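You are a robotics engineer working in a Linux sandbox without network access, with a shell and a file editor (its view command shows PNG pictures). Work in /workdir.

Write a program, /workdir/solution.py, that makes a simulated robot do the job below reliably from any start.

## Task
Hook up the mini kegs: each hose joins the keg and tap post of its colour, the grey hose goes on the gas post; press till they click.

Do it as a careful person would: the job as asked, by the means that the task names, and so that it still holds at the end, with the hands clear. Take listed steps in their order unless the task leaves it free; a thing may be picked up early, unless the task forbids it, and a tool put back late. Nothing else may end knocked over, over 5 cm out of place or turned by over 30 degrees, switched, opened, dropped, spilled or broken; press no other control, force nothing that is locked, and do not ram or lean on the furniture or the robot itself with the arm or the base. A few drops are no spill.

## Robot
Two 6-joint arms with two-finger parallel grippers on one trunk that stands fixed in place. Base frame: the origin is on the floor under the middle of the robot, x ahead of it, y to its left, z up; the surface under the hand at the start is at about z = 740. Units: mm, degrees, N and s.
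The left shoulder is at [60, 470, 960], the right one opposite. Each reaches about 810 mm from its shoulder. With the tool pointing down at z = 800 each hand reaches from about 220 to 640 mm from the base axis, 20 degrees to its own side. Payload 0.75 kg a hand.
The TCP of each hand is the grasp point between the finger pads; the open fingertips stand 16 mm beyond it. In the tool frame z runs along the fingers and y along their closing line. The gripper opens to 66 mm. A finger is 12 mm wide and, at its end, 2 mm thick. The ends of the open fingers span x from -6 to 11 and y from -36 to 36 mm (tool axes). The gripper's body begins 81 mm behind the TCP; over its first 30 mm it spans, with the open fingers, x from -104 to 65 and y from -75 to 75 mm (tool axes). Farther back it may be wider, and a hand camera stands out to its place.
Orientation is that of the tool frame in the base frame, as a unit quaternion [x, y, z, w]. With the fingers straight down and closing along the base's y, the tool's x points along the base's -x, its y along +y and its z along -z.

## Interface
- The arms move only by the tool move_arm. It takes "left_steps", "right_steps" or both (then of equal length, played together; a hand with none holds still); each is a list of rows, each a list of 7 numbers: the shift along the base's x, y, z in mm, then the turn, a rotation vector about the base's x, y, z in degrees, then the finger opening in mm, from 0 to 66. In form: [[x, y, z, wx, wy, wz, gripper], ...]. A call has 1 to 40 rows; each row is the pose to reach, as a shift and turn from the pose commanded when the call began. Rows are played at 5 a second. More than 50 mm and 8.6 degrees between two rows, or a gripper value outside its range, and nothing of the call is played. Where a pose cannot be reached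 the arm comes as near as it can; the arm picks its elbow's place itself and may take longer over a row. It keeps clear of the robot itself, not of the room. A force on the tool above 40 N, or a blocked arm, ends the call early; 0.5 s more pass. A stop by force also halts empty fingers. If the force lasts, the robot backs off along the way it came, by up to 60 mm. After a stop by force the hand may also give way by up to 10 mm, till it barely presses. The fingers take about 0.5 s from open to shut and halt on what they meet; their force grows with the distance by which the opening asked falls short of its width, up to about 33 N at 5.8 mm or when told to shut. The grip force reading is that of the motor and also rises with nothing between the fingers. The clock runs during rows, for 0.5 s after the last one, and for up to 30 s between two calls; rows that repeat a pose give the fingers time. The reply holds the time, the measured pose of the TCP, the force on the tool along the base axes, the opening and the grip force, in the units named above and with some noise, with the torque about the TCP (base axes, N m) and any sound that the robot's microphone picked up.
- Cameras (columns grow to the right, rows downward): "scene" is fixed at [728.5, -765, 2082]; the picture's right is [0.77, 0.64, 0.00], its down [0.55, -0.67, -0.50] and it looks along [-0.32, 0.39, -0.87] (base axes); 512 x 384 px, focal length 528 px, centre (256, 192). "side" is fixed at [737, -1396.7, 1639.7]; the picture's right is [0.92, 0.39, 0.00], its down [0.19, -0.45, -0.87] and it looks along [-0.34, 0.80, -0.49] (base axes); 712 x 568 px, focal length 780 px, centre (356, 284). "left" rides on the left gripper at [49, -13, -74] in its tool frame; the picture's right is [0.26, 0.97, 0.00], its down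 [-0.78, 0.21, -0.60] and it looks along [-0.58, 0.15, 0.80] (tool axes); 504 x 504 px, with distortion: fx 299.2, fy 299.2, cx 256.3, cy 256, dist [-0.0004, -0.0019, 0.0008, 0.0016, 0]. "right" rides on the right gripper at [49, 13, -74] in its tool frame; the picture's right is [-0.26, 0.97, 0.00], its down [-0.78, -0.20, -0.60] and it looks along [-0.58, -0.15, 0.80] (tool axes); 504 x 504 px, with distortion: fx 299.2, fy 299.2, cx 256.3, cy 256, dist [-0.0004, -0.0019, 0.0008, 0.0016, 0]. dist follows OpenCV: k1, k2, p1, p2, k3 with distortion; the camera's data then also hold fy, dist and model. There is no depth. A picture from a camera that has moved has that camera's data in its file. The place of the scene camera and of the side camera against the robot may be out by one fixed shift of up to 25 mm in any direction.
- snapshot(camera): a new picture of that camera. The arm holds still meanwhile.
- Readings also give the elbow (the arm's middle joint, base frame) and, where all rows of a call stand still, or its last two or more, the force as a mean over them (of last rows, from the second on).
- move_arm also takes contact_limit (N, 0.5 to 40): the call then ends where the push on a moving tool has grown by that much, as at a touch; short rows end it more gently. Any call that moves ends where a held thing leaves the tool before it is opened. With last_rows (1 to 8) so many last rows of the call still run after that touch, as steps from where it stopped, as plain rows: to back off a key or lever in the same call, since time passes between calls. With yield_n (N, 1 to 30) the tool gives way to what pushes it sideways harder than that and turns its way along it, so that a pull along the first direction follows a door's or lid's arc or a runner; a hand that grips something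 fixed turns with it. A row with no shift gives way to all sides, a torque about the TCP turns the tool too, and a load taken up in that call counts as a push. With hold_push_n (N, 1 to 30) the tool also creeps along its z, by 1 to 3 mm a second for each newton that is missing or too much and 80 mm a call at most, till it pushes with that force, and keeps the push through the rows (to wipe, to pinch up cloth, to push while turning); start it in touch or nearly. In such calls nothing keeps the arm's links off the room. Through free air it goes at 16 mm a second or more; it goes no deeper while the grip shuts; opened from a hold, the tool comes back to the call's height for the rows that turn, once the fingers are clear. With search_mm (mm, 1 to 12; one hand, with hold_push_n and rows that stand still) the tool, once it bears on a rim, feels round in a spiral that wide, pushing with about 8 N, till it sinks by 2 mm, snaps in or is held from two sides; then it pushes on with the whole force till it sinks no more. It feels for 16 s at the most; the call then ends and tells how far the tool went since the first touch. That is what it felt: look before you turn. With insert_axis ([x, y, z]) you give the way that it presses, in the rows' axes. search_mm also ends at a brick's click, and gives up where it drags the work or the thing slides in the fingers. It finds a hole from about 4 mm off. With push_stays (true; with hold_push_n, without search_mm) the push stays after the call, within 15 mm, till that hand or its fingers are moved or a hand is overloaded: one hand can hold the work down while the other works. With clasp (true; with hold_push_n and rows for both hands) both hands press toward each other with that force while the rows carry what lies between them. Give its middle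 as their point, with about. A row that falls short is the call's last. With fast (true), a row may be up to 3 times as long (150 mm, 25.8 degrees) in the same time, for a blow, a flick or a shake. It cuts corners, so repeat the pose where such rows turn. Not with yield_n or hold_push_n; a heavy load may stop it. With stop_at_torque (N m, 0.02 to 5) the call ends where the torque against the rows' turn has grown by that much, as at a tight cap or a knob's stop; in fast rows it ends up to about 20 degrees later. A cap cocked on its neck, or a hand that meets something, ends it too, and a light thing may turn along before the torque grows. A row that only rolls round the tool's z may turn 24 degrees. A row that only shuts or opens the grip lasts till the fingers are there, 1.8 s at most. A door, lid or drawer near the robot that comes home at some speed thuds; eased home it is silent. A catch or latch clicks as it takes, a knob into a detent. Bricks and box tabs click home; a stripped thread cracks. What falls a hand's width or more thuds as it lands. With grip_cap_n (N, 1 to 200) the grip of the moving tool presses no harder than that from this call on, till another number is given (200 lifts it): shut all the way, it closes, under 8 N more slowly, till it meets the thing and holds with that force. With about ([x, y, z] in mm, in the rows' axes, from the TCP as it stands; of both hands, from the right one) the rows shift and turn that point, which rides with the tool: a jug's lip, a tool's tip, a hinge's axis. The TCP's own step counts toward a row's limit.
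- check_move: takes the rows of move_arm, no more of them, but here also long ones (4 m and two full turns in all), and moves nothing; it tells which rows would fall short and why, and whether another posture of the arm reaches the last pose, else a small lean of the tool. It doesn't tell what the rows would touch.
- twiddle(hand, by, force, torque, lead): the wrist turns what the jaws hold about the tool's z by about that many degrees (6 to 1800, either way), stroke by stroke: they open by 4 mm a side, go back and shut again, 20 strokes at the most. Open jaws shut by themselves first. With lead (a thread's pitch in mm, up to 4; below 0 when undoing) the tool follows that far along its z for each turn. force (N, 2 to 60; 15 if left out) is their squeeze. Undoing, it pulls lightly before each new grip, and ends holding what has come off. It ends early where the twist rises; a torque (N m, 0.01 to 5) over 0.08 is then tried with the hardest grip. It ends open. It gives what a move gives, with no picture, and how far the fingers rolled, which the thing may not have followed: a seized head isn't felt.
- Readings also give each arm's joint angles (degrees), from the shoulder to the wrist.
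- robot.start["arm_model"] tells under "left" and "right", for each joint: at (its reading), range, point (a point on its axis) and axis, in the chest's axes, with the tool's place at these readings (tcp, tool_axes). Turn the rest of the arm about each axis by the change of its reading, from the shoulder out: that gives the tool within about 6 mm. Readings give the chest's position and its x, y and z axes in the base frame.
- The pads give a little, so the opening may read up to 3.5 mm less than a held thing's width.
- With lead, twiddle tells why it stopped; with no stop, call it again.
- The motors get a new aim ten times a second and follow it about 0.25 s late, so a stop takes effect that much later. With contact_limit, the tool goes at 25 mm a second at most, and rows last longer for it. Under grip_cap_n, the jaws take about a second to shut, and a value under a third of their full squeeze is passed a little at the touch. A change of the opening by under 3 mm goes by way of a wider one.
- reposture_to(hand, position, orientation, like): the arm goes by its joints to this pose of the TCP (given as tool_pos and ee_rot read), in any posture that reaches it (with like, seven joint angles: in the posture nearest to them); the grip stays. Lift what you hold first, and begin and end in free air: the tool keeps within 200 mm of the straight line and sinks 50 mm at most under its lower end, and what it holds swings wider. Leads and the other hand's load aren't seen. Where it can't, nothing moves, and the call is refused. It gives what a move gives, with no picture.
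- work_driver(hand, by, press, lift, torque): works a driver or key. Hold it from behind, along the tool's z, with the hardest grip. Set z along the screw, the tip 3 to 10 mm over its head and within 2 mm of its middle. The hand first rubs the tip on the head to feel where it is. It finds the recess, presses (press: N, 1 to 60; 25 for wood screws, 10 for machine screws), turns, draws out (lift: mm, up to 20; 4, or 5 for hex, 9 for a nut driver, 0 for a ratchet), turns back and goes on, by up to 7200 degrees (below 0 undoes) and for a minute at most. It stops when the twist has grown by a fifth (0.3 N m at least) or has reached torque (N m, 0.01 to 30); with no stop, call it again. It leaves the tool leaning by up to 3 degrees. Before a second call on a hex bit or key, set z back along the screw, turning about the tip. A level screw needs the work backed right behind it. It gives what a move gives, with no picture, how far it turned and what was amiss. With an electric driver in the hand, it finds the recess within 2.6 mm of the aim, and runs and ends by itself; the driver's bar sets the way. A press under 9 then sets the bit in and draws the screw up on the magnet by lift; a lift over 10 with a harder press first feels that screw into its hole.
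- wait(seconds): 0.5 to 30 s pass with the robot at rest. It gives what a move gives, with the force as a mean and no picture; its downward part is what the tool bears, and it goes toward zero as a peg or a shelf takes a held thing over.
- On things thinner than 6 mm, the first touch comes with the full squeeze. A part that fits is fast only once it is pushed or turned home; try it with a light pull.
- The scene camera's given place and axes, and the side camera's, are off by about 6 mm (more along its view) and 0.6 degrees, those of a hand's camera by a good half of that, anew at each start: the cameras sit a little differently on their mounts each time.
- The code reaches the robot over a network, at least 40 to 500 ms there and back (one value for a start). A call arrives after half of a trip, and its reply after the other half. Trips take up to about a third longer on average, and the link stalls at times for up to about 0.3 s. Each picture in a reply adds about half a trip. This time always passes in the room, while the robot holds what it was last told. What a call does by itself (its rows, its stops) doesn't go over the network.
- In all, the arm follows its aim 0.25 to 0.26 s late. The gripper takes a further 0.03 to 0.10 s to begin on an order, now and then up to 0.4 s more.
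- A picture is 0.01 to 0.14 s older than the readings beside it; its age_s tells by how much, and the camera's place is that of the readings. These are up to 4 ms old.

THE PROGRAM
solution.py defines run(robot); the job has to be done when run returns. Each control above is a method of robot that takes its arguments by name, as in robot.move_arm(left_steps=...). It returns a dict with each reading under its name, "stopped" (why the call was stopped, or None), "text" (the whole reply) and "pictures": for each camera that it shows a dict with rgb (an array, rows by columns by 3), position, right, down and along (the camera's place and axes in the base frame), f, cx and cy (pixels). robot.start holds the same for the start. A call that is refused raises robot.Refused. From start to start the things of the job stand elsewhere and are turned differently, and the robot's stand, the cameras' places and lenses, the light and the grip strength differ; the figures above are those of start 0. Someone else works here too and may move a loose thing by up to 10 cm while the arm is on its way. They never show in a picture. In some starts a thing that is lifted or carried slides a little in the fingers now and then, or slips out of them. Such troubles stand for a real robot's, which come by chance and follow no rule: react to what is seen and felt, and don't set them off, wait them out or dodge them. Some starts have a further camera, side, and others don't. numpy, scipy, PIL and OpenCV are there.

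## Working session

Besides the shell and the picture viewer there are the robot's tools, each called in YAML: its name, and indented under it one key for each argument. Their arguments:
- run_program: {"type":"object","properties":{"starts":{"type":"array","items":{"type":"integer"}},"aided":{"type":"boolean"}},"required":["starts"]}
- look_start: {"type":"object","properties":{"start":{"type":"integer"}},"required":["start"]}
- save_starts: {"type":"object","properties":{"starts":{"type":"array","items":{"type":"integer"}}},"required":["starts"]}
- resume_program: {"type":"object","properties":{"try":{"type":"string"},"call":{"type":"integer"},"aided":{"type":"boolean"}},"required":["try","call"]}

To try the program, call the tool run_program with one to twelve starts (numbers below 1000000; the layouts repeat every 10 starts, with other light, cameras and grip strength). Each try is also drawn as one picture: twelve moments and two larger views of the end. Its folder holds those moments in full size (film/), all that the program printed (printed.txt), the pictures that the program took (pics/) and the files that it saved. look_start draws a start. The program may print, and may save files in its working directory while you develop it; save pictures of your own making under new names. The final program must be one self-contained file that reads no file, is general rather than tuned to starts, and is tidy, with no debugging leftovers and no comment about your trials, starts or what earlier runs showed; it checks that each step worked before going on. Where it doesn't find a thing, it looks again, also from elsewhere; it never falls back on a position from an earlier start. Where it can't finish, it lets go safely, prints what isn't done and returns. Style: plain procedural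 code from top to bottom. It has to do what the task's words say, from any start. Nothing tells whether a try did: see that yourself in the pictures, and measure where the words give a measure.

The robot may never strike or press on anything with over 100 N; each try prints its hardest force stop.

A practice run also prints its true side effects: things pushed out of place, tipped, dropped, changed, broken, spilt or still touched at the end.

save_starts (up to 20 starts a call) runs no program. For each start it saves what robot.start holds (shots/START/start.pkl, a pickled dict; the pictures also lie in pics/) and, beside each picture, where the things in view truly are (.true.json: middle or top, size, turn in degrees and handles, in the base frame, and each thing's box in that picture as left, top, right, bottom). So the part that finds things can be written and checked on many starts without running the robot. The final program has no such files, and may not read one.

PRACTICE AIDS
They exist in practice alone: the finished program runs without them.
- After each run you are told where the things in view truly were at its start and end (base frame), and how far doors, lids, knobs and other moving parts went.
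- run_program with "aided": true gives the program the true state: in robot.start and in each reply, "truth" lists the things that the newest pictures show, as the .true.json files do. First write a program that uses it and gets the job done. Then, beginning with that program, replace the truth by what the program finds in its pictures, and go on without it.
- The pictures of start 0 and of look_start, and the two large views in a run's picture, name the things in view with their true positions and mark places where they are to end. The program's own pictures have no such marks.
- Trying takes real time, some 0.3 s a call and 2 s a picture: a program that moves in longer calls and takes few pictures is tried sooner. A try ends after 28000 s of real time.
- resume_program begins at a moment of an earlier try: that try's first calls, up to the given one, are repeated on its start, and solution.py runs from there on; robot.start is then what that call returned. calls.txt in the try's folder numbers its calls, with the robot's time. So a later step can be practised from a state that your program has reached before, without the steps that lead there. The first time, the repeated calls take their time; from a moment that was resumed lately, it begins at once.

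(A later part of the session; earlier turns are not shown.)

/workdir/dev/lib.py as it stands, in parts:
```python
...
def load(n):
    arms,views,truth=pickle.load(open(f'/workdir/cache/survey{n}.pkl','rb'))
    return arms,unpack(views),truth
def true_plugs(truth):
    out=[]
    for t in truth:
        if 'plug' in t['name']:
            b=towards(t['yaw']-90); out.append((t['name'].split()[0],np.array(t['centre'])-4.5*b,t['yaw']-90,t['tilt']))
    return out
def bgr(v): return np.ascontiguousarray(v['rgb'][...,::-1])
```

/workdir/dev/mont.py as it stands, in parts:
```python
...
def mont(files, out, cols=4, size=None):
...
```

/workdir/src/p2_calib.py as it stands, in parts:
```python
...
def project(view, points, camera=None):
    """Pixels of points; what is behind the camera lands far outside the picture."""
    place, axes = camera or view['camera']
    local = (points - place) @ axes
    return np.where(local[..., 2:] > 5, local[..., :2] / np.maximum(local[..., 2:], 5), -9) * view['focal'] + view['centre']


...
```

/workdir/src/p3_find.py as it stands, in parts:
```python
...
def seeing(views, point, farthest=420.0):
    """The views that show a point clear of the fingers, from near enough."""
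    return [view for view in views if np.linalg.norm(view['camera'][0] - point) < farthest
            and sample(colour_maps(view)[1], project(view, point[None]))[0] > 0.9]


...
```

```bash
cd /workdir; cat src/p2_calib.py src/p3_find.py
```

```text
# ---------------------------------------------------------------- pictures and calibration

# Survey poses of the left hand (x, y, z, azimuth, lean); the right hand's are their mirror image.
SURVEY = [(330, 20, 1000, 0, 0), (320, 130, 950, -25, -10), (300, 280, 950, 5, -15), (330, 430, 990, 20, -10),
          (430, 440, 1000, -75, 0), (450, 320, 1015, -5, 35), (400, 250, 1000, 65, 10), (460, 270, 1015, -50, 25),
          (450, 190, 1015, 20, 8), (440, 100, 1015, -35, 15)]


def look(robot, arm):
    """An undistorted picture from a hand's camera, with the read tool pose at which it was taken."""
    picture = robot.snapshot(camera=arm['hand'])['pictures'][arm['hand']]
    lens = np.array([[picture['f'], 0, picture['cx']], [0, picture.get('fy', picture['f']), picture['cy']], [0, 0, 1]])
    rgb = cv2.undistort(np.ascontiguousarray(picture['rgb']), lens, np.array(picture.get('dist', [0.0] * 5)))
    axes = picture_axes(picture) @ arm['mount'][1].T
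    view = dict(hand=arm['hand'], rgb=rgb, focal=np.diag(lens)[:2], centre=lens[:2, 2], joints=arm['joints'],
                read=(picture['position'] - axes @ arm['mount'][0], axes), opening=arm['opening'])
    place_view(arm, view)
    return view


def camera_pose(arm, view, error):
    """True tool pose and true camera pose of a view, for given joint offsets and mount errors."""
    place, axes = corrected(arm, view['read'], view['joints'], error)
    return (place, axes), (place + axes @ (arm['mount'][0] + error[9:]), axes @ turn(error[6:9]) @ arm['mount'][1])


def place_view(arm, view):
    view['tool'], view['camera'] = camera_pose(arm, view, arm['error'])


def project(view, points, camera=None):
    """Pixels of points; what is behind the camera lands far outside the picture."""
    place, axes = camera or view['camera']
    local = (points - place) @ axes
    return np.where(local[..., 2:] > 5, local[..., :2] / np.maximum(local[..., 2:], 5), -9) * view['focal'] + view['centre']


def rays(view, pixels, camera=None):
    flat = (pixels - view['centre']) / view['focal']
    return np.concatenate([flat, np.ones_like(flat[..., :1])], -1) @ (camera or view['camera'])[1].T


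def on_level(view, pixels, height, camera=None):
    """Where the lines of sight through pixels meet a level plane."""
    place, along = (camera or view['camera'])[0], rays(view, pixels, camera)
    return place + along * (height - place[2]) / np.minimum(along[..., 2:], -1e-3)


def sample(image, pixels):
    """Interpolated values of an image at an array of pixels; zero outside."""
    flat = pixels.reshape(-1, 2).astype(np.float32)
    padded = np.concatenate([flat, np.zeros((-len(flat) % 1024, 2), np.float32)]).reshape(-1, 1024, 2)
    values = cv2.remap(image, padded, None, cv2.INTER_LINEAR)
    return values.reshape(-1, *image.shape[2:])[:len(flat)].reshape(*pixels.shape[:-1], *image.shape[2:])


def level_grid(x_range, y_range, height, step):
    x, y = np.meshgrid(np.arange(*x_range, step), np.arange(*y_range, step), indexing='ij')
    return np.stack([x, y, np.full(x.shape, height)], -1).astype(np.float32)


def grain_features(view):
    """Features of the table's grain, found in the picture as it would look from straight above."""
    y = view['camera'][0][1]
    pixels = project(view, level_grid((220, 720), (y - 330, y + 330), TABLE, 1.0)).astype(np.float32)
    top = np.log(cv2.GaussianBlur(sample(view['rgb'], pixels), (0, 0), 0.8).astype(np.float32) + 4)
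    light, tint = top.mean(2), top[..., :2] - top[..., 1:]
    lit = light > np.percentile(light, 95) - 0.8
    mask = lit & (np.linalg.norm(tint - np.median(tint[lit], axis=0), axis=2) < 0.22)
    mask = cv2.erode(cv2.morphologyEx(mask.astype(np.uint8), cv2.MORPH_CLOSE, np.ones((3, 3))), np.ones((9, 9)))
    smooth = cv2.GaussianBlur(light * mask, (0, 0), 7) / (cv2.GaussianBlur(mask.astype(np.float32), (0, 0), 7) + 1e-4)
    grain = np.clip(128 + 1500 * cv2.GaussianBlur((light - smooth) * mask, (0, 0), 0.7), 0, 255).astype(np.uint8)
    keys, codes = cv2.SIFT_create(1500, contrastThreshold=0.02).detectAndCompute(grain, cv2.erode(mask, np.ones((7, 7))))
    if len(keys) < 20:
        return None
    found = sample(pixels, np.array([key.pt for key in keys])).astype(float)
    return found, on_level(view, found, TABLE)[:, :2], codes


def match_grain(first, second):
    """Pixels in two views that show the same spots of the table."""
    if first is None or second is None:
        return None
    gaps = 2 * 512.0 ** 2 - 2 * first[2] @ second[2].T
    gaps[np.abs(first[1][:, None, 1] - second[1][None, :, 1]) > 130] = 1e9
    best = np.argpartition(gaps, 1, axis=1)[:, :2]
    near = np.take_along_axis(gaps, best, 1)
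    a = np.flatnonzero((near[:, 0] < 0.64 * near[:, 1]) & (near[:, 0] <= gaps.min(0)[best[:, 0]]))
    b = best[a, 0]
    if len(a) < 12:
        return None
    plane, agree = cv2.findHomography(first[1][a], second[1][b], cv2.RANSAC, 1.5)
    if plane is None or agree.sum() < 12:
        return None
    keep = np.flatnonzero(agree)
    stretch = np.linalg.lstsq(np.c_[first[1][a[keep]], np.ones(len(keep))], second[1][b[keep]], rcond=None)[0][:2]
    if np.abs(stretch - np.eye(2)).max() > 0.45:
        return None
    keep = keep[::1 + len(keep) // 50]
    return first[0][a[keep]], second[0][b[keep]]


def robust_fit(residuals, guess, spread, scales, begin=None, step=1e-2):
    """Gauss-Newton fit of values that lie within about `spread` of `guess`, with outliers beyond `scales` muted."""
    values = (guess if begin is None else begin).copy()
    for scale in scales:
        base = residuals(values)
        slope = np.array([residuals(values + step * e) - base for e in np.eye(len(values))]).T / step
        weighted = slope.T / (1 + (base / scale) ** 2)
        values -= np.linalg.solve(weighted @ slope + np.diag(spread ** -2.0),
                                  weighted @ base + (values - guess) / spread ** 2)
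    return values


def finger_corners(side, opening, length):
    """Corners of a finger's end in the tool frame: [tip, back][far inner, near inner, near outer, far outer]."""
    corners = np.array([[(-1.7 - 0.349 * back, 0.1 + 0.094 * back, 16 - back), (8.2 + 0.199 * back, 0.1 + 0.094 * back, 16 - back),
                         (8.2 + 0.199 * back, 1.85 + 0.444 * back, 16 - back), (-1.7 - 0.349 * back, 1.85 + 0.444 * back, 16 - back)]
                        for back in (0, length)])
    return (corners + [0, opening / 2, 0]) * [1, side, 1]


def finger_lines(arm, view, error):
    """The six straight edges of the fingers' outline in the picture: a point, the run and the normal of each."""
    corners = np.array([finger_corners(side, view['opening'], 30) for side in (-1, 1)])
    ends = project(view, corners[:, [[0, 1], [0, 0], [0, 1]], [[2, 2], [0, 1], [0, 0]]].reshape(6, 2, 3),
                   (arm['mount'][0] + error[9:], turn(error[6:9]) @ arm['mount'][1]))
    run = ends[:, 1:] - ends[:, :1]
    return ends[:, :1], run, unit(run[..., ::-1] * [1, -1])


def fit_mount(arm, views):
    """Errors of the camera's mount, from the dark fingers that stand at the same place in all views."""
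    picture = np.percentile([view['rgb'].max(2) for view in views], 70, axis=0).astype(np.float32)
    error, spread = np.zeros(12), np.array([1] * 6 + [0.4] * 3 + [5] * 3)
    for reach in (30, 20, 8, 4):
        first, run, normal = finger_lines(arm, views[0], error)
        points, steps = first + run * np.linspace(0.3, 0.8, 8)[:, None], np.arange(-reach, reach + 0.1, 0.5)
        profile = sample(picture, points[:, :, None] + normal[:, :, None] * steps[:, None])
        slope = np.abs(profile[..., 4:] - profile[..., :-4])
        weight = np.maximum(slope - 0.6 * slope.max(-1, keepdims=True), 1e-6)
        edges = points + normal * (weight @ steps[2:-2] / weight.sum(-1))[..., None]

        def residuals(trial):
            first, _, normal = finger_lines(arm, views[0], trial)
            return 3 * np.sum((edges - first) * normal, -1).ravel()

        error = robust_fit(residuals, np.zeros(12), spread, [3 * reach, reach, reach / 2], error)
    return error if np.median(np.abs(residuals(error))) < 1.5 else None


def calibrate(arms, views):
    """Fit both arms' joint offsets and camera mounts so that all views agree on the table's grain."""
    features = [grain_features(view) for view in views]
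    pairs = [(a, b, match_grain(features[a], features[b])) for a in range(len(views)) for b in range(a)]
    pairs = [pair for pair in pairs if pair[2] is not None]
    if any(sum(views[a]['hand'] == views[b]['hand'] == hand for a, b, _ in pairs) < 8 for hand in HANDS):
        return False

    def residuals(values):
        errors = dict(zip(HANDS, values.reshape(2, 12)))
        cameras = [camera_pose(arms[view['hand']], view, errors[view['hand']])[1] for view in views]
        return np.concatenate([project(views[b], on_level(views[a], seen[0], TABLE, cameras[a]), cameras[b]) - seen[1]
                               for a, b, seen in pairs]).ravel()

    mounts = [fit_mount(arms[hand], [view for view in views if view['hand'] == hand]) for hand in HANDS]
    if any(mount is None for mount in mounts):
        return False
    spread = np.tile([0.7, 0.5, 0.5, 3, 3, 3, 0.02, 0.02, 0.02, 0.05, 0.05, 0.05], 2)
    values = robust_fit(residuals, np.concatenate(mounts), spread, [100, 40, 15, 6, 3, 1.5, 1, 1])
    for hand, error in zip(HANDS, values.reshape(2, 12)):
        arms[hand]['error'] = error
    for view in views:
        place_view(arms[view['hand']], view)
    return np.median(np.abs(residuals(values))) < 1.0


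def mirrored(arm, x, y, z, azimuth, lean):
    side = np.sign(arm['shoulder'][1])
    return np.array([x, side * y, z], float), leaning(side * azimuth, lean)


def survey(robot, arms):
    """Pictures of the whole table by both hands, which keep out of step so as to stay apart."""
    views = []
    for k in range(len(SURVEY)):
        spots = dict(left=SURVEY[k], right=SURVEY[(k + 4) % len(SURVEY)])
        play(robot, arms, {hand: by_joints(arm, joints_for(arm, mirrored(arm, *spots[hand]))) for hand, arm in arms.items()})
        views += [look(robot, arm) for arm in arms.values()]
    return views


# ---------------------------------------------------------------- finding posts and plugs

COLOURS = ('red', 'yellow', 'blue', 'grey')
# Parts as (foot, top, radius) along the axis: a plug from its mouth, a post from the top of its ring.
COLLAR, BODY, CAP = (0.0, 13.0, 14.2), (13.0, 42.5, 11.5), (42.5, 45.0, 9.0)
RING, NIPPLE = (-4.0, 0.0, 13.0), (0.0, 20.0, 6.6)
BARB_HEIGHT = 32.0


def colour_maps(view):
    """How well each pixel fits each of the COLOURS, and whether it is clear of the fingers (last layer)."""
    if 'maps' not in view:
        rgb = cv2.GaussianBlur(view['rgb'].astype(np.float32), (0, 0), 0.6)
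        hue, saturation, value = cv2.split(cv2.cvtColor(rgb / 255, cv2.COLOR_RGB2HSV))
        lit = ramp(value, 0.1, 0.2)
        red = ramp(np.abs(wrap(hue - 355)), 24, 14) * ramp(saturation, 0.2, 0.38) * lit
        blue = ramp(np.abs(hue - 219), 26, 15) * ramp(saturation, 0.15, 0.32) * lit
        yellow = ramp(saturation + 0.012 * np.minimum(hue - 36, 12), 0.62, 0.74) * ramp(hue, 31, 36) * ramp(hue, 75, 65) * lit
        grey = ramp(saturation, 0.3, 0.16) * ramp(value, 0.26, 0.38) * (1 - blue) * (1 - red)
        clear = np.ones(hue.shape, np.uint8)
        for side in (-1, 1):
            corners = project(view, finger_corners(side, view['opening'], 70).reshape(8, 3) @ view['tool'][1].T + view['tool'][0])
            cv2.fillConvexPoly(clear, cv2.convexHull(corners.astype(np.int32)), 0)
        clear = cv2.erode(clear, np.ones((7, 7)), borderValue=0)
        view['maps'] = np.dstack([red, yellow, blue, grey]).astype(np.float32) * clear[..., None]
        view['clear'] = clear.astype(np.float32)
    return view['maps'], view['clear']


def annulus(inner, outer, step):
    reach = np.arange(-int(outer / step) - 1, int(outer / step) + 2) * step
    radius = np.hypot(*np.meshgrid(reach, reach))
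    shape = ramp(outer - radius, -step / 2, step / 2) * ramp(radius - inner, -step / 2, step / 2)
    return (shape / shape.sum()).astype(np.float32)


def level_colours(views, grid):
    """Mean colour fit at the points of a level grid, over the views that look down on them."""
    total, weights = 0.0, 0.15
    for view in views:
        maps, clear = colour_maps(view)
        pixels, sight = project(view, grid), view['camera'][0] - grid
        distance = np.linalg.norm(sight, axis=-1)
        weight = (ramp(sight[..., 2] / distance, 0.35, 0.8) * np.minimum(1, 280 / distance) ** 2).astype(np.float32)
        total = total + sample(maps, pixels) * weight[..., None]
        weights = weights + sample(clear, pixels) * weight
    return total / weights[..., None]


def round_spots(layers, inner, outer, step):
    """How much each place looks like a filled ring of these radii with nothing of its colour around it."""
    return (cv2.filter2D(layers, -1, annulus(inner, outer, step))
            - cv2.filter2D(layers, -1, annulus(outer + 2.5, outer + 7, step)))


def across(axis):
    first = unit(np.cross(axis, UP if abs(axis[2]) < 0.7 else [1.0, 0, 0]))
    return first, np.cross(axis, first)


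def rims(place, axis, part, margin=0.0):
    """Points on both end circles of a cylindrical part."""
    first, second = across(axis)
    angles = np.linspace(0, 2 * np.pi, 60, endpoint=False)[:, None]
    circle = (part[2] + margin) * (np.cos(angles) * first + np.sin(angles) * second)
    return np.concatenate([place + axis * part[0] + circle, place + axis * part[1] + circle])


def outline_edges(view, colour, place, axis, part, hiders, reach):
    """Outward normals of a coloured part's outline, and how far along each the picture has its edge."""
    angles = np.linspace(0, 2 * np.pi, 48, endpoint=False)
    normals = np.stack([np.cos(angles), np.sin(angles)], 1)
    corners = project(view, rims(place, axis, part))
    points = corners[np.argmax(normals @ corners.T, 1)]
    steps = np.arange(-reach - 3, reach + 3.1, 0.5)
    lines = points[:, None] + normals[:, None] * steps[:, None]
    maps, clear = colour_maps(view)
    usable = sample(clear, lines)[:, [len(steps) // 2 - 6, len(steps) // 2 + 6]].min(1) > 0.99
    for hider in hiders:
        hull = cv2.convexHull(project(view, hider).astype(np.float32))
        usable &= np.array([cv2.pointPolygonTest(hull, tuple(map(float, p)), False) < 0 for p in points])
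    sideways = normals[:, None, ::-1] * [1, -1]
    profile = sum(sample(view['rgb'], lines + k * sideways).astype(float) for k in (-1, 0, 1)) / 3
    fit = sample(maps, lines)[..., COLOURS.index(colour)]
    slope = np.linalg.norm(profile[:, 8:-4] - profile[:, 4:-8], axis=2)
    drop = np.maximum(fit[:, 1:-11], fit[:, 3:-9]) * (1.15 - np.minimum(fit[:, 11:-1], fit[:, 9:-3]))
    peak = np.zeros(slope.shape, bool)
    peak[:, 1:-1] = (slope[:, 1:-1] >= slope[:, :-2]) & (slope[:, 1:-1] > slope[:, 2:])
    merit = peak * np.minimum(slope, 45) * drop * np.exp(-0.5 * (steps[6:-6] / reach) ** 2)
    best, row = np.clip(np.argmax(merit, 1), 1, slope.shape[1] - 2), np.arange(len(points))
    before, at, after = slope[row, best - 1], slope[row, best], slope[row, best + 1]
    offset = steps[6:-6][best] + 0.25 * (before - after) / np.minimum(before - 2 * at + after, -1e-6)
    found = usable & (merit[row, best] > 5)
    return normals[found], (np.sum(normals * points, 1) + offset)[found], usable.sum()


def fit_outlines(views, colour, place, axis, parts, hiders, spread, reach=4.0):
    """Move and tip a round thing till the outlines of its coloured parts lie on the pictures' edges.

    `spread` says how far it may be off (three shifts, then the tilt), `hiders(place, axis, part)` gives the
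    solids that may cover a part. Returns its place, its axis and the share of the visible outline that fits.
    """
    first, second = across(axis)
    spread = np.array([*spread, spread[3]], float)

    def moved(values):
        return place + values[:3], unit(axis + np.radians(values[3]) * first + np.radians(values[4]) * second)

    values, edges = np.zeros(5), []

    def residuals(trial):
        return np.concatenate([np.zeros(1)] + [np.max(normals @ project(view, rims(*moved(trial), part)).T, 1) - seen
                                               for view, part, normals, seen, _ in edges])

    for width in (reach, reach / 2, 0.8, 0.5):
        now, edges = moved(values), []
        for view in views:
            scale = view['focal'][0] / np.linalg.norm(now[0] - view['camera'][0])
            edges += [(view, part, *outline_edges(view, colour, *now, part, hiders(*now, part), round(1.5 + width * scale)))
                      for part in parts]
        values = robust_fit(residuals, np.zeros(5), spread / 3, [2 + 2 * width, 1 + width, 0.5 + width / 2], values)
    visible = sum(edge[4] for edge in edges)
    return *moved(values), (np.sum(np.abs(residuals(values)) < 1.5) - 1) / max(visible, 20)


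def seeing(views, point, farthest=420.0):
    """The views that show a point clear of the fingers, from near enough."""
    return [view for view in views if np.linalg.norm(view['camera'][0] - point) < farthest
            and sample(colour_maps(view)[1], project(view, point[None]))[0] > 0.9]


def fit_post(views, colour, place, spread=(6, 6, 6), reach=4.0, covers=()):
    place, _, quality = fit_outlines(seeing(views, place), colour, place, UP, [RING],
                                     lambda p, a, part: [rims(p, a, NIPPLE, 1.0), *covers], (*spread, 1e-3), reach)
    return place, quality


def find_posts(views):
    """The top middle of each post's ring, by (kind, colour); the kegs' posts are the high ones."""
    heights = np.arange(TABLE + 58, TABLE + 200, 4.0)
    grids = np.array([level_grid((440, 660), (-560, 560), height, 2.5) for height in heights])
    spots = np.array([round_spots(level_colours(views, grid), 6, 13, 2.5) for grid in grids])
    high = grids[..., 2] > TABLE + 130
    posts = {}
    for index, colour in enumerate(COLOURS):
        zones = dict(keg=high, tap=~high)
        if colour == 'grey':
            taps = np.array([place for (kind, _), place in posts.items() if kind == 'tap'])
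            if len(taps) < 2:
                break
            offsets, row = grids - taps.mean(0), np.linalg.svd(taps - taps.mean(0))[2][0]
            zones = dict(tap=(np.linalg.norm(np.cross(offsets, row), axis=-1) < 8) & (np.abs(offsets @ row) < 180))
        for kind, zone in zones.items():
            best = np.unravel_index(np.argmax(spots[..., index] * zone), zone.shape)
            place, quality = fit_post(views, colour, grids[best].astype(float))
            if spots[best][index] > 0.12 and quality > 0.3:
                posts[kind, colour] = place
    return posts
```

```bash
cd /workdir; cat dev/lib.py dev/x_common.py dev/x1.py dev/t1.py dev/mont.py
```

```text
import pickle, sys, glob, time
sys.path.insert(0,'/workdir/dev')
for _f in sorted(glob.glob('/workdir/src/p*.py')): exec(compile(open(_f).read(),_f,'exec'))
from mont import mont
np.set_printoptions(precision=1,suppress=True,linewidth=200)
def unpack(views):
    for v in views: v['rgb']=cv2.imdecode(v['rgb'],1)
    return views
def load(n):
    arms,views,truth=pickle.load(open(f'/workdir/cache/survey{n}.pkl','rb'))
    return arms,unpack(views),truth
def true_plugs(truth):
    out=[]
    for t in truth:
        if 'plug' in t['name']:
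            b=towards(t['yaw']-90); out.append((t['name'].split()[0],np.array(t['centre'])-4.5*b,t['yaw']-90,t['tilt']))
    return out
def bgr(v): return np.ascontiguousarray(v['rgb'][...,::-1])
import pickle, os, time
np.set_printoptions(precision=1,suppress=True,linewidth=200)
LOG=open('dbg.txt','w')
def log(*a):
    print(*a,file=LOG,flush=True)
def begin(robot):
    n=int(os.getcwd().split('start')[-1].split('_')[0])
    old,_,truth=pickle.load(open(f'/workdir/cache/survey{n}.pkl','rb'))
    arms={}
    for h in HANDS:
        arms[h]=dict(old[h],slack=np.zeros(6)); take_readings(arms[h],robot.start); arms[h]['command']=arms[h]['read']
    f,posts=pickle.load(open('/workdir/cache/found.pkl','rb'))[n]
    plugs=[]
    for t in truth:
        if 'plug' in t['name']:
            c=t['name'].split()[0]
            _,_,p,a,q=min([x for x in f if x[0]==c],key=lambda x:np.linalg.norm(x[2]+22*x[3]-t['centre']))
            plugs.append(dict(colour=c,place=p,axis=a,barb=t['yaw']-90))
    return arms,posts,plugs
def read_for(arm,pose):
    return forward(arm,joints_for(arm,pose,arm['joints']))
def state(arm,r,tag):
    h=arm['hand']; p,R=tool_pose(arm)
    log(tag,'t%.1f'%r['clock'],'true',p,'cmd-read',arm['command'][0]-arm['read'][0],turn_vector(arm['command'][1]@arm['read'][1].T),'F',arm['force'],'open %.1f grip %.1f'%(arm['opening'],r[h+'_grip_force']),r['stopped'])
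def go(robot,arms,h,pose,joint=False,step=30,**o):
    arm=arms[h]
    path=by_joints(arm,joints_for(arm,pose,arm['joints'])) if joint else straight(arm['command'],read_for(arm,pose),step)
    r=play(robot,arms,{h:path},**o); state(arm,r,'go'); return r
def settle(robot,arms,h,pose,n=5,tol=0.8,ztol=1.5):
    arm=arms[h]; E=[]
    for k in range(n+1):
        d=pose[0]-tool_pose(arm)[0]; E.append(d)
        if k==n or (np.linalg.norm(d[:2])<tol and abs(d[2])<ztol): break
        r=steer(robot,arms,arm,pose)
    log('  settle',*E,turn_vector(pose[1]@tool_pose(arm)[1].T))
def tell(robot,arm,colour):
    r=robot.snapshot(camera=arm['hand']); p=tool_pose(arm)[0]
    t=min([t for t in r['truth'] if t['name']==colour+' hose plug']+[dict(centre=[0,0,0],yaw=0,tilt=-1)],key=lambda t:np.linalg.norm(p-t['centre']))
    log('   TRUTH',t['centre'],t['yaw'],'tilt',t['tilt'])
def grip(robot,arms,h,v,**o):
    arm=arms[h]; arm['grip']=v
    r=play(robot,arms,{h:[arm['command']]*2},**o); state(arm,r,'grip'); return r
VIEWS=[]
def shot(robot,arm):
    v=look(robot,arm); VIEWS.append(v); pickle.dump(VIEWS,open('views.pkl','wb')); return v
def rel(robot,arms,h,d,step=30,**o):
    arm=arms[h]
    r=play(robot,arms,{h:straight(arm['command'],(arm['command'][0]+np.array(d,float),arm['command'][1]),step)},**o); state(arm,r,'rel'); return r
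DATA=[]
def spy(robot,arms):
    inner=robot.move_arm
    def move_arm(**k):
        r=inner(**k)
        ex=[l for l in r['text'].splitlines() if not l.startswith(('left','right','clock','chest','stops so'))]
        if ex: log('   EXTRA',[e[:150] for e in ex])
        return r
    robot.move_arm=move_arm
_state=state
def state(arm,r,tag):
    _state(arm,r,tag); h=arm['hand']
    if not r['stopped']:
        DATA.append((h,arm['joints'],inverse(arm,arm['command'],arm['joints']),inverse(arm,arm['read'],arm['joints']),arm['force'],r[h+'_torque'])); pickle.dump(DATA,open('data.pkl','wb'))
PAD=np.array([3.,0,10])
def brief(arm,r,tag,P,R):
    p,Q=tool_pose(arm)
    log('  ',tag,'dp',R.T@(p-P)*0+rot_z(-heading(R[:,2]*[1,1,0]-1e-6*R[:,0]))@(p-P),'rot',rot_z(-heading(R[:,2]*[1,1,0]-1e-6*R[:,0]))@turn_vector(Q@R.T),'F',rot_z(-heading(R[:,2]*[1,1,0]-1e-6*R[:,0]))@arm['force'],r.get('heard'))
def do(robot,arms,h,pl,post,flip,az1,lean,hgt):
    arm=arms[h]; c=pl['colour']; log('=====',h,c,lean,hgt)
    arm['grip']=45
    R=leaning(pl['barb']+flip,lean); T=pl['place']*[1,1,0]+(TABLE+hgt)*UP-R@PAD
    go(robot,arms,h,(T+220*UP,R),True); go(robot,arms,h,(T+45*UP,R)); v=look(robot,arm)
    tr=min([t for t in robot.snapshot(camera=h)['truth'] if t['name']==c+' hose plug'],key=lambda t:np.linalg.norm(T-t['centre']))
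    place,axis,q=fit_outlines([v],c,pl['place'],UP,[CAP,COLLAR],lambda p,a,part:[rims(p,a,BODY,.7)] if part is COLLAR else [],(8,8,.5,1),6)
    log('refit',place-pl['place'],q)
    R=leaning(tr['yaw']-90+flip,lean); T=place*[1,1,0]+(TABLE+hgt)*UP-R@PAD
    settle(robot,arms,h,(T+30*UP,R),2,2,4)
    settle(robot,arms,h,(T,R),4,1.5,1); 
    r=grip(robot,arms,h,0); held=tool_pose(arm); held=held[1].T@(place*[1,1,0]+TABLE*UP-held[0])
    rel(robot,arms,h,[0,0,100])
    R=leaning(az1,lean)
    S=post-R@held; P=S+25*UP
    go(robot,arms,h,(P+[-110,0,20],R))
    go(robot,arms,h,(P+[0,0,20],R)); settle(robot,arms,h,(P,R)); shot(robot,arm); tell(robot,arm,c)
    r=steer(robot,arms,arm,(S+12*UP,R),5); brief(arm,r,'in',S,R)
    base=inverse(arm,(arm['command'][0]-(tool_pose(arm)[0]-S)*[0,0,1],arm['command'][1]),arm['joints'])
    mouth=post+10*UP
    for F in [(0,0,0),(0,0,6),(0,0,12),(0,0,18),(0,0,23),(0,0,27),(0,0,31),(6,0,31),(-6,0,31),(0,6,31),(0,-6,31),(0,0,35),(6,0,35),(-6,0,35)]:
        r=play(robot,arms,{h:straight(arm['command'],forward(arm,base+deflection(arm,mouth,rot_z(az1)@np.array(F)*[1,1,-1])),8)}); brief(arm,r,F,S,R)
        if r.get('heard') or r['stopped']: break
    shot(robot,arm); tell(robot,arm,c)
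    r=play(robot,arms,{h:straight(arm['command'],forward(arm,base),12)}); brief(arm,r,'relax',S,R)
    r=play(robot,arms,{h:straight(arm['command'],forward(arm,base+deflection(arm,mouth,UP*8)),12)}); brief(arm,r,'pull',S,R)
    tell(robot,arm,c)
    r=play(robot,arms,{h:straight(arm['command'],forward(arm,base),12)})
    grip(robot,arms,h,45)
    rel(robot,arms,h,-R[:,2]*70); shot(robot,arm); tell(robot,arm,c)
def run(robot):
    arms,posts,plugs=begin(robot); spy(robot,arms)
    get=lambda c,f: f([p for p in plugs if p['colour']==c],key=lambda p:p['place'][1])
    p=get('red',max); do(robot,arms,'left',p,posts['keg','red'],0,-47,45,25)
    p=get('yellow',max); do(robot,arms,'left',p,posts['keg','yellow'],0,-45,30,25)
    p=get('blue',max); do(robot,arms,'left',p,posts['keg','blue'],0,-30,15,23)
    go(robot,arms,'left',(np.array([330,330,1050.]),leaning(0,0)),True)
    p=get('red',min); do(robot,arms,'right',p,posts['tap','red'],180,40,20,23)
    p=get('yellow',min); do(robot,arms,'right',p,posts['tap','yellow'],180,0,0,22)
exec(open('/workdir/dev/lib.py').read())
def plug_hiders(p,a,part):
    return [rims(p,a,BODY,0.7)] if part is COLLAR else []
def find_up(views):
    grid=level_grid((220,520),(-580,580),785.5,2.0)
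    spots=round_spots(level_colours(views,grid),-5,9,2.0)
    out=[]
    for i,c in enumerate(COLOURS):
        s=spots[...,i].copy()
        for k in range(3 if c!='grey' else 3):
            b=np.unravel_index(np.argmax(s),s.shape); sc=s[b]
            s[np.linalg.norm(grid-grid[b],axis=-1)<25]=0
            top=grid[b].astype(float)
            p,a,q=fit_outlines(seeing(views,top),c,top-45*UP,UP,[CAP,COLLAR],plug_hiders,(6,6,4,12),4.0)
            out.append((c,sc,p,a,q))
    return out
res={}
for n in range(10):
    arms,views,truth=load(n); t=time.time()
    f=find_up(views); tp=true_plugs(truth)
    print('start',n,round(time.time()-t,1))
    for c,sc,p,a,q in f:
        m=p+22.5*a
        d=min([(np.linalg.norm(m-x[1]),x) for x in tp if x[0]==c],key=lambda z:z[0])
        if d[0]<15: print('  ',c,'%.2f %.2f'%(sc,q),m-d[1][1],'tilt %.0f/%d'%(angle_between(a,UP),d[1][3]))
        elif sc>0.15: print('  ',c,'%.2f %.2f'%(sc,q),'FALSE',m)
    res[n]=(f,find_posts(views))
pickle.dump(res,open('/workdir/cache/found.pkl','wb'))
import sys, cv2, numpy as np, glob
def mont(files, out, cols=4, size=None):
    ims=[]
    for f in files:
        im=cv2.imread(f) if isinstance(f,str) else f
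        if size: im=cv2.resize(im,(size,int(size*im.shape[0]/im.shape[1])),interpolation=cv2.INTER_AREA if size<im.shape[1] else cv2.INTER_CUBIC)
        else: im=im.copy()
        if isinstance(f,str): cv2.putText(im,f.split('/')[-1][:-4],(3,14),0,0.5,(255,255,0),1)
        ims.append(im)
    H=max(i.shape[0] for i in ims); W=max(i.shape[1] for i in ims)
    rows=(len(ims)+cols-1)//cols
    o=np.zeros((rows*H,cols*W,3),np.uint8)
    for k,im in enumerate(ims): o[k//cols*H:k//cols*H+im.shape[0],k%cols*W:k%cols*W+im.shape[1]]=im
    cv2.imwrite(out,o)
if __name__=='__main__':
    mont(sys.argv[4:],sys.argv[1],int(sys.argv[2]),int(sys.argv[3]) or None)
```

```bash
cd /workdir; ls v | head -80; cat dev/t2.py dev/t8.py; ls shots | head -50; ls shots/0 shots/0/pics 2>/dev/null
```

```text
a.png
l.png
lay.png
r.png
sc.png
sd.png
t_002.png
t_004.png
t_006.png
t_008.png
t_010.png
t_012.png
t_014.png
t_016.png
t_018.png
t_020.png
t_022.png
t_024.png
t_026.png
t_028.png
t_030.png
t_032.png
t_034.png
t_036.png
t_038.png
exec(open('/workdir/dev/lib.py').read())
res=pickle.load(open('/workdir/cache/found.pkl','rb'))
ims=[]
for n in range(10):
    arms,views,truth=load(n)
    grid=level_grid((180,620),(-600,600),748,1.3)
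    stack=[];W=[]
    for v in views:
        px=project(v,grid); c=sample(colour_maps(v)[1],px)
        s=v['camera'][0]-grid; w=c*(s[...,2]/np.linalg.norm(s,axis=-1))**12
        stack.append(sample(bgr(v),px)); W.append(w)
    W=np.array(W); b=W.argmax(0); im=np.take_along_axis(np.array(stack),b[None,...,None],0)[0].copy()
    im=np.ascontiguousarray(im[::-1,::-1])
    def P(p): return (int((600-p[1])/1.3),int((620-p[0])/1.3))
    col=dict(red=(0,0,255),yellow=(0,255,255),blue=(255,0,0),grey=(200,200,200))
    for c,p,az,t in true_plugs(truth):
        cv2.circle(im,P(p),11,col[c],2); cv2.line(im,P(p),P(p+40*towards(az)),col[c],2)
    for (k,c),p in res[n][1].items(): cv2.circle(im,P(p),6,col[c],-1)
    cv2.putText(im,str(n),(5,25),0,1,(255,255,255),2)
    ims.append(im)
mont(ims,'v/lay.png',2)
exec(open('/workdir/dev/lib.py').read())
res=pickle.load(open('/workdir/cache/found.pkl','rb'))
def circ(im,v,c,r,z,col=(0,255,0)):
    a=np.linspace(0,2*np.pi,60); P=np.c_[c[0]+r*np.cos(a),c[1]+r*np.sin(a),np.full(60,z)]
    px=project(v,P)
    if px.min()>-1500: cv2.polylines(im,[((px+.5)*2).astype(np.int32)],True,col,1,cv2.LINE_AA)
def box(im,v,lo,hi,col=(255,255,0)):
    C=np.array([[x,y,z] for x in (lo[0],hi[0]) for y in (lo[1],hi[1]) for z in (lo[2],hi[2])])
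    for i in range(8):
        for b in (1,2,4):
            if not i&b:
                px=project(v,np.linspace(C[i],C[i|b],40)); px=px[px.min(1)>-1500]
                if len(px)>1: cv2.polylines(im,[((px+.5)*2).astype(np.int32)],False,col,1,cv2.LINE_AA)
ims=[]
for n,ks in ((0,(1,8,2)),(4,(1,8,19))):
    arms,views,truth=load(n); posts=res[n][1]
    for k in ks:
        v=views[k]; im=cv2.resize(bgr(v),None,fx=2,fy=2)
        for c in COLOURS[:3]:
            p=posts['keg',c]
            for r,z in ((56,745),(56,850),(33,885),(33,906)): circ(im,v,p,r,z)
        g,r=posts['tap','grey'],posts['tap','red']
        box(im,v,(g[0]-25,g[1]-42,740),(g[0]+25,r[1]+42,810))
        b=g+[47,-116,0]
        for r,z in ((35,760),(35,860),(15,900),(15,945)): circ(im,v,b,r,z,(0,0,255))
        ims.append(im)
mont(ims,'v/a.png',3,660)
import json
st=pickle.load(open('shots/0/start.pkl','rb'))
def ray(c,u,v):
    p=st['pictures'][c]; return np.array(p['position']),picture_axes(p)@[(u-p['cx'])/p['f'],(v-p['cy'])/p['f'],1]
for z in (820,850,880,910):
    print(z,[ (lambda o,d:o+d*(z-o[2])/d[2])(*ray('side',u,v))[:2] for u,v in ((243,428),(457,168),(30,367),(238,455))])
print(st['arm_model']['left']['point'][:2],st['arm_model']['left']['range'])
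0
1
10
11
12
13
14
15
16
17
18
19
2
20
21
22
23
24
25
26
27
28
29
3
30
31
32
33
34
35
36
37
38
39
4
5
6
7
8
9
shots/0:
pics
start.pkl

shots/0/pics:
000_left.json
000_left.png
000_left.true.json
000_right.json
000_right.png
000_right.true.json
000_scene.json
000_scene.png
000_scene.true.json
000_side.json
000_side.png
000_side.true.json
```

View /workdir/start0/pics/000_side.png

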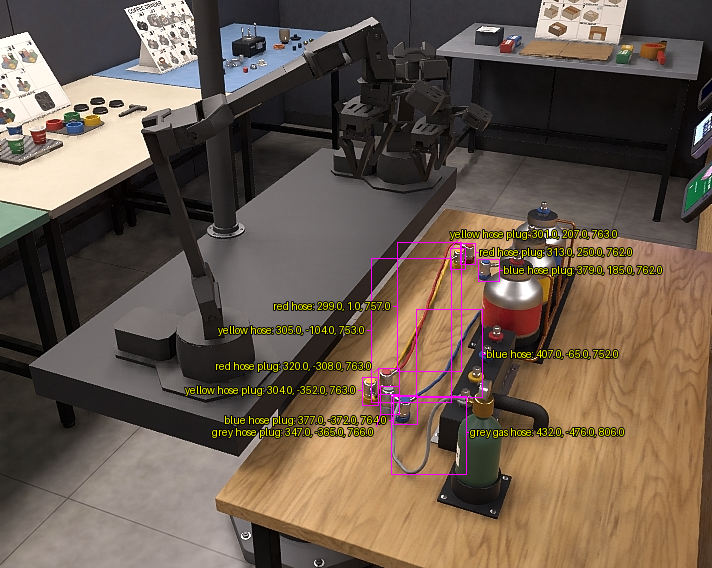

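View /workdir/v/lay.png

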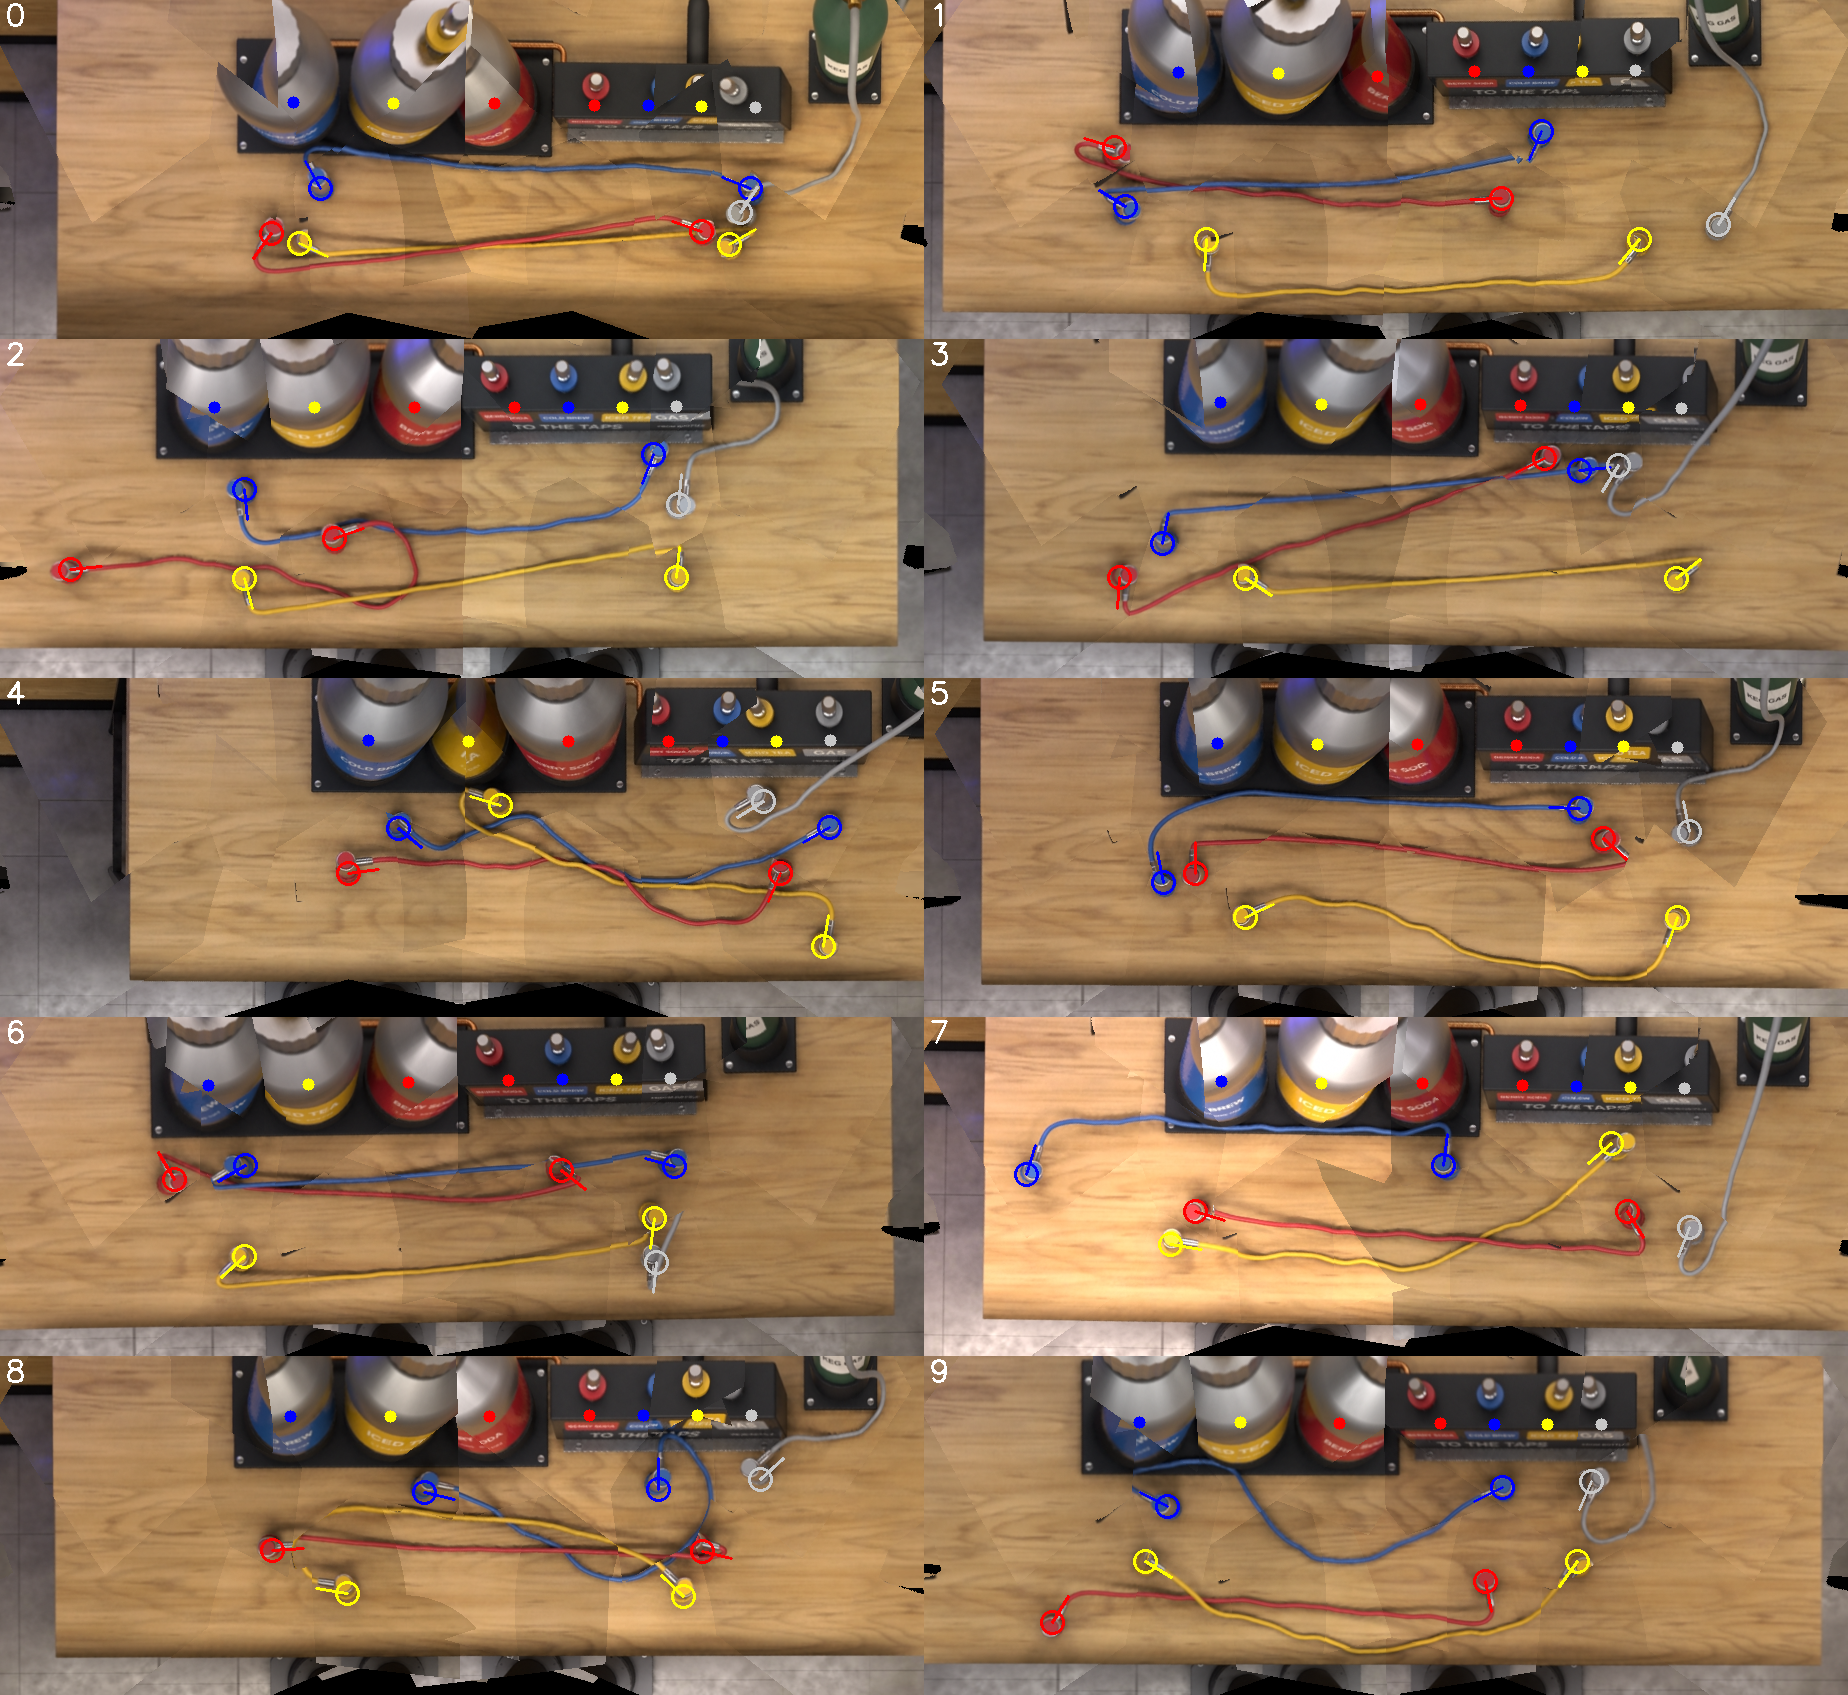

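```bash
cd /workdir; cat > dev/t9.py <<'E'
exec(open('/workdir/dev/lib.py').read())
ims=[]
for n in (0,3,7,4):
    arms,views,truth=load(n)
    tp=true_plugs(truth)
    for c,p,az,t in tp[:7]:
        vs=sorted(seeing(views,p),key=lambda v:np.linalg.norm(v['camera'][0]-p))
        v=vs[0]; px=project(v,p); s=v['focal'][0]/np.linalg.norm(v['camera'][0]-p)*60
        M=np.array([[110/s,0,110-px[0]*110/s],[0,110/s,110-px[1]*110/s]])
        im=cv2.warpAffine(bgr(v),M,(220,220),flags=cv2.INTER_CUBIC); cv2.putText(im,f'{n} {c} {len(vs)}',(3,14),0,.5,(255,255,255),1); ims.append(im)
mont(ims,'v/a.png',7)
V=pickle.load(open('runs/013_start5/views.pkl','rb'))
print(len(V))
mont([bgr(v) for v in V[:6]]+[bgr(v) for v in V[9:15]],'v/l.png',4,400)
E
python dev/t9.py
```

```text
15
```

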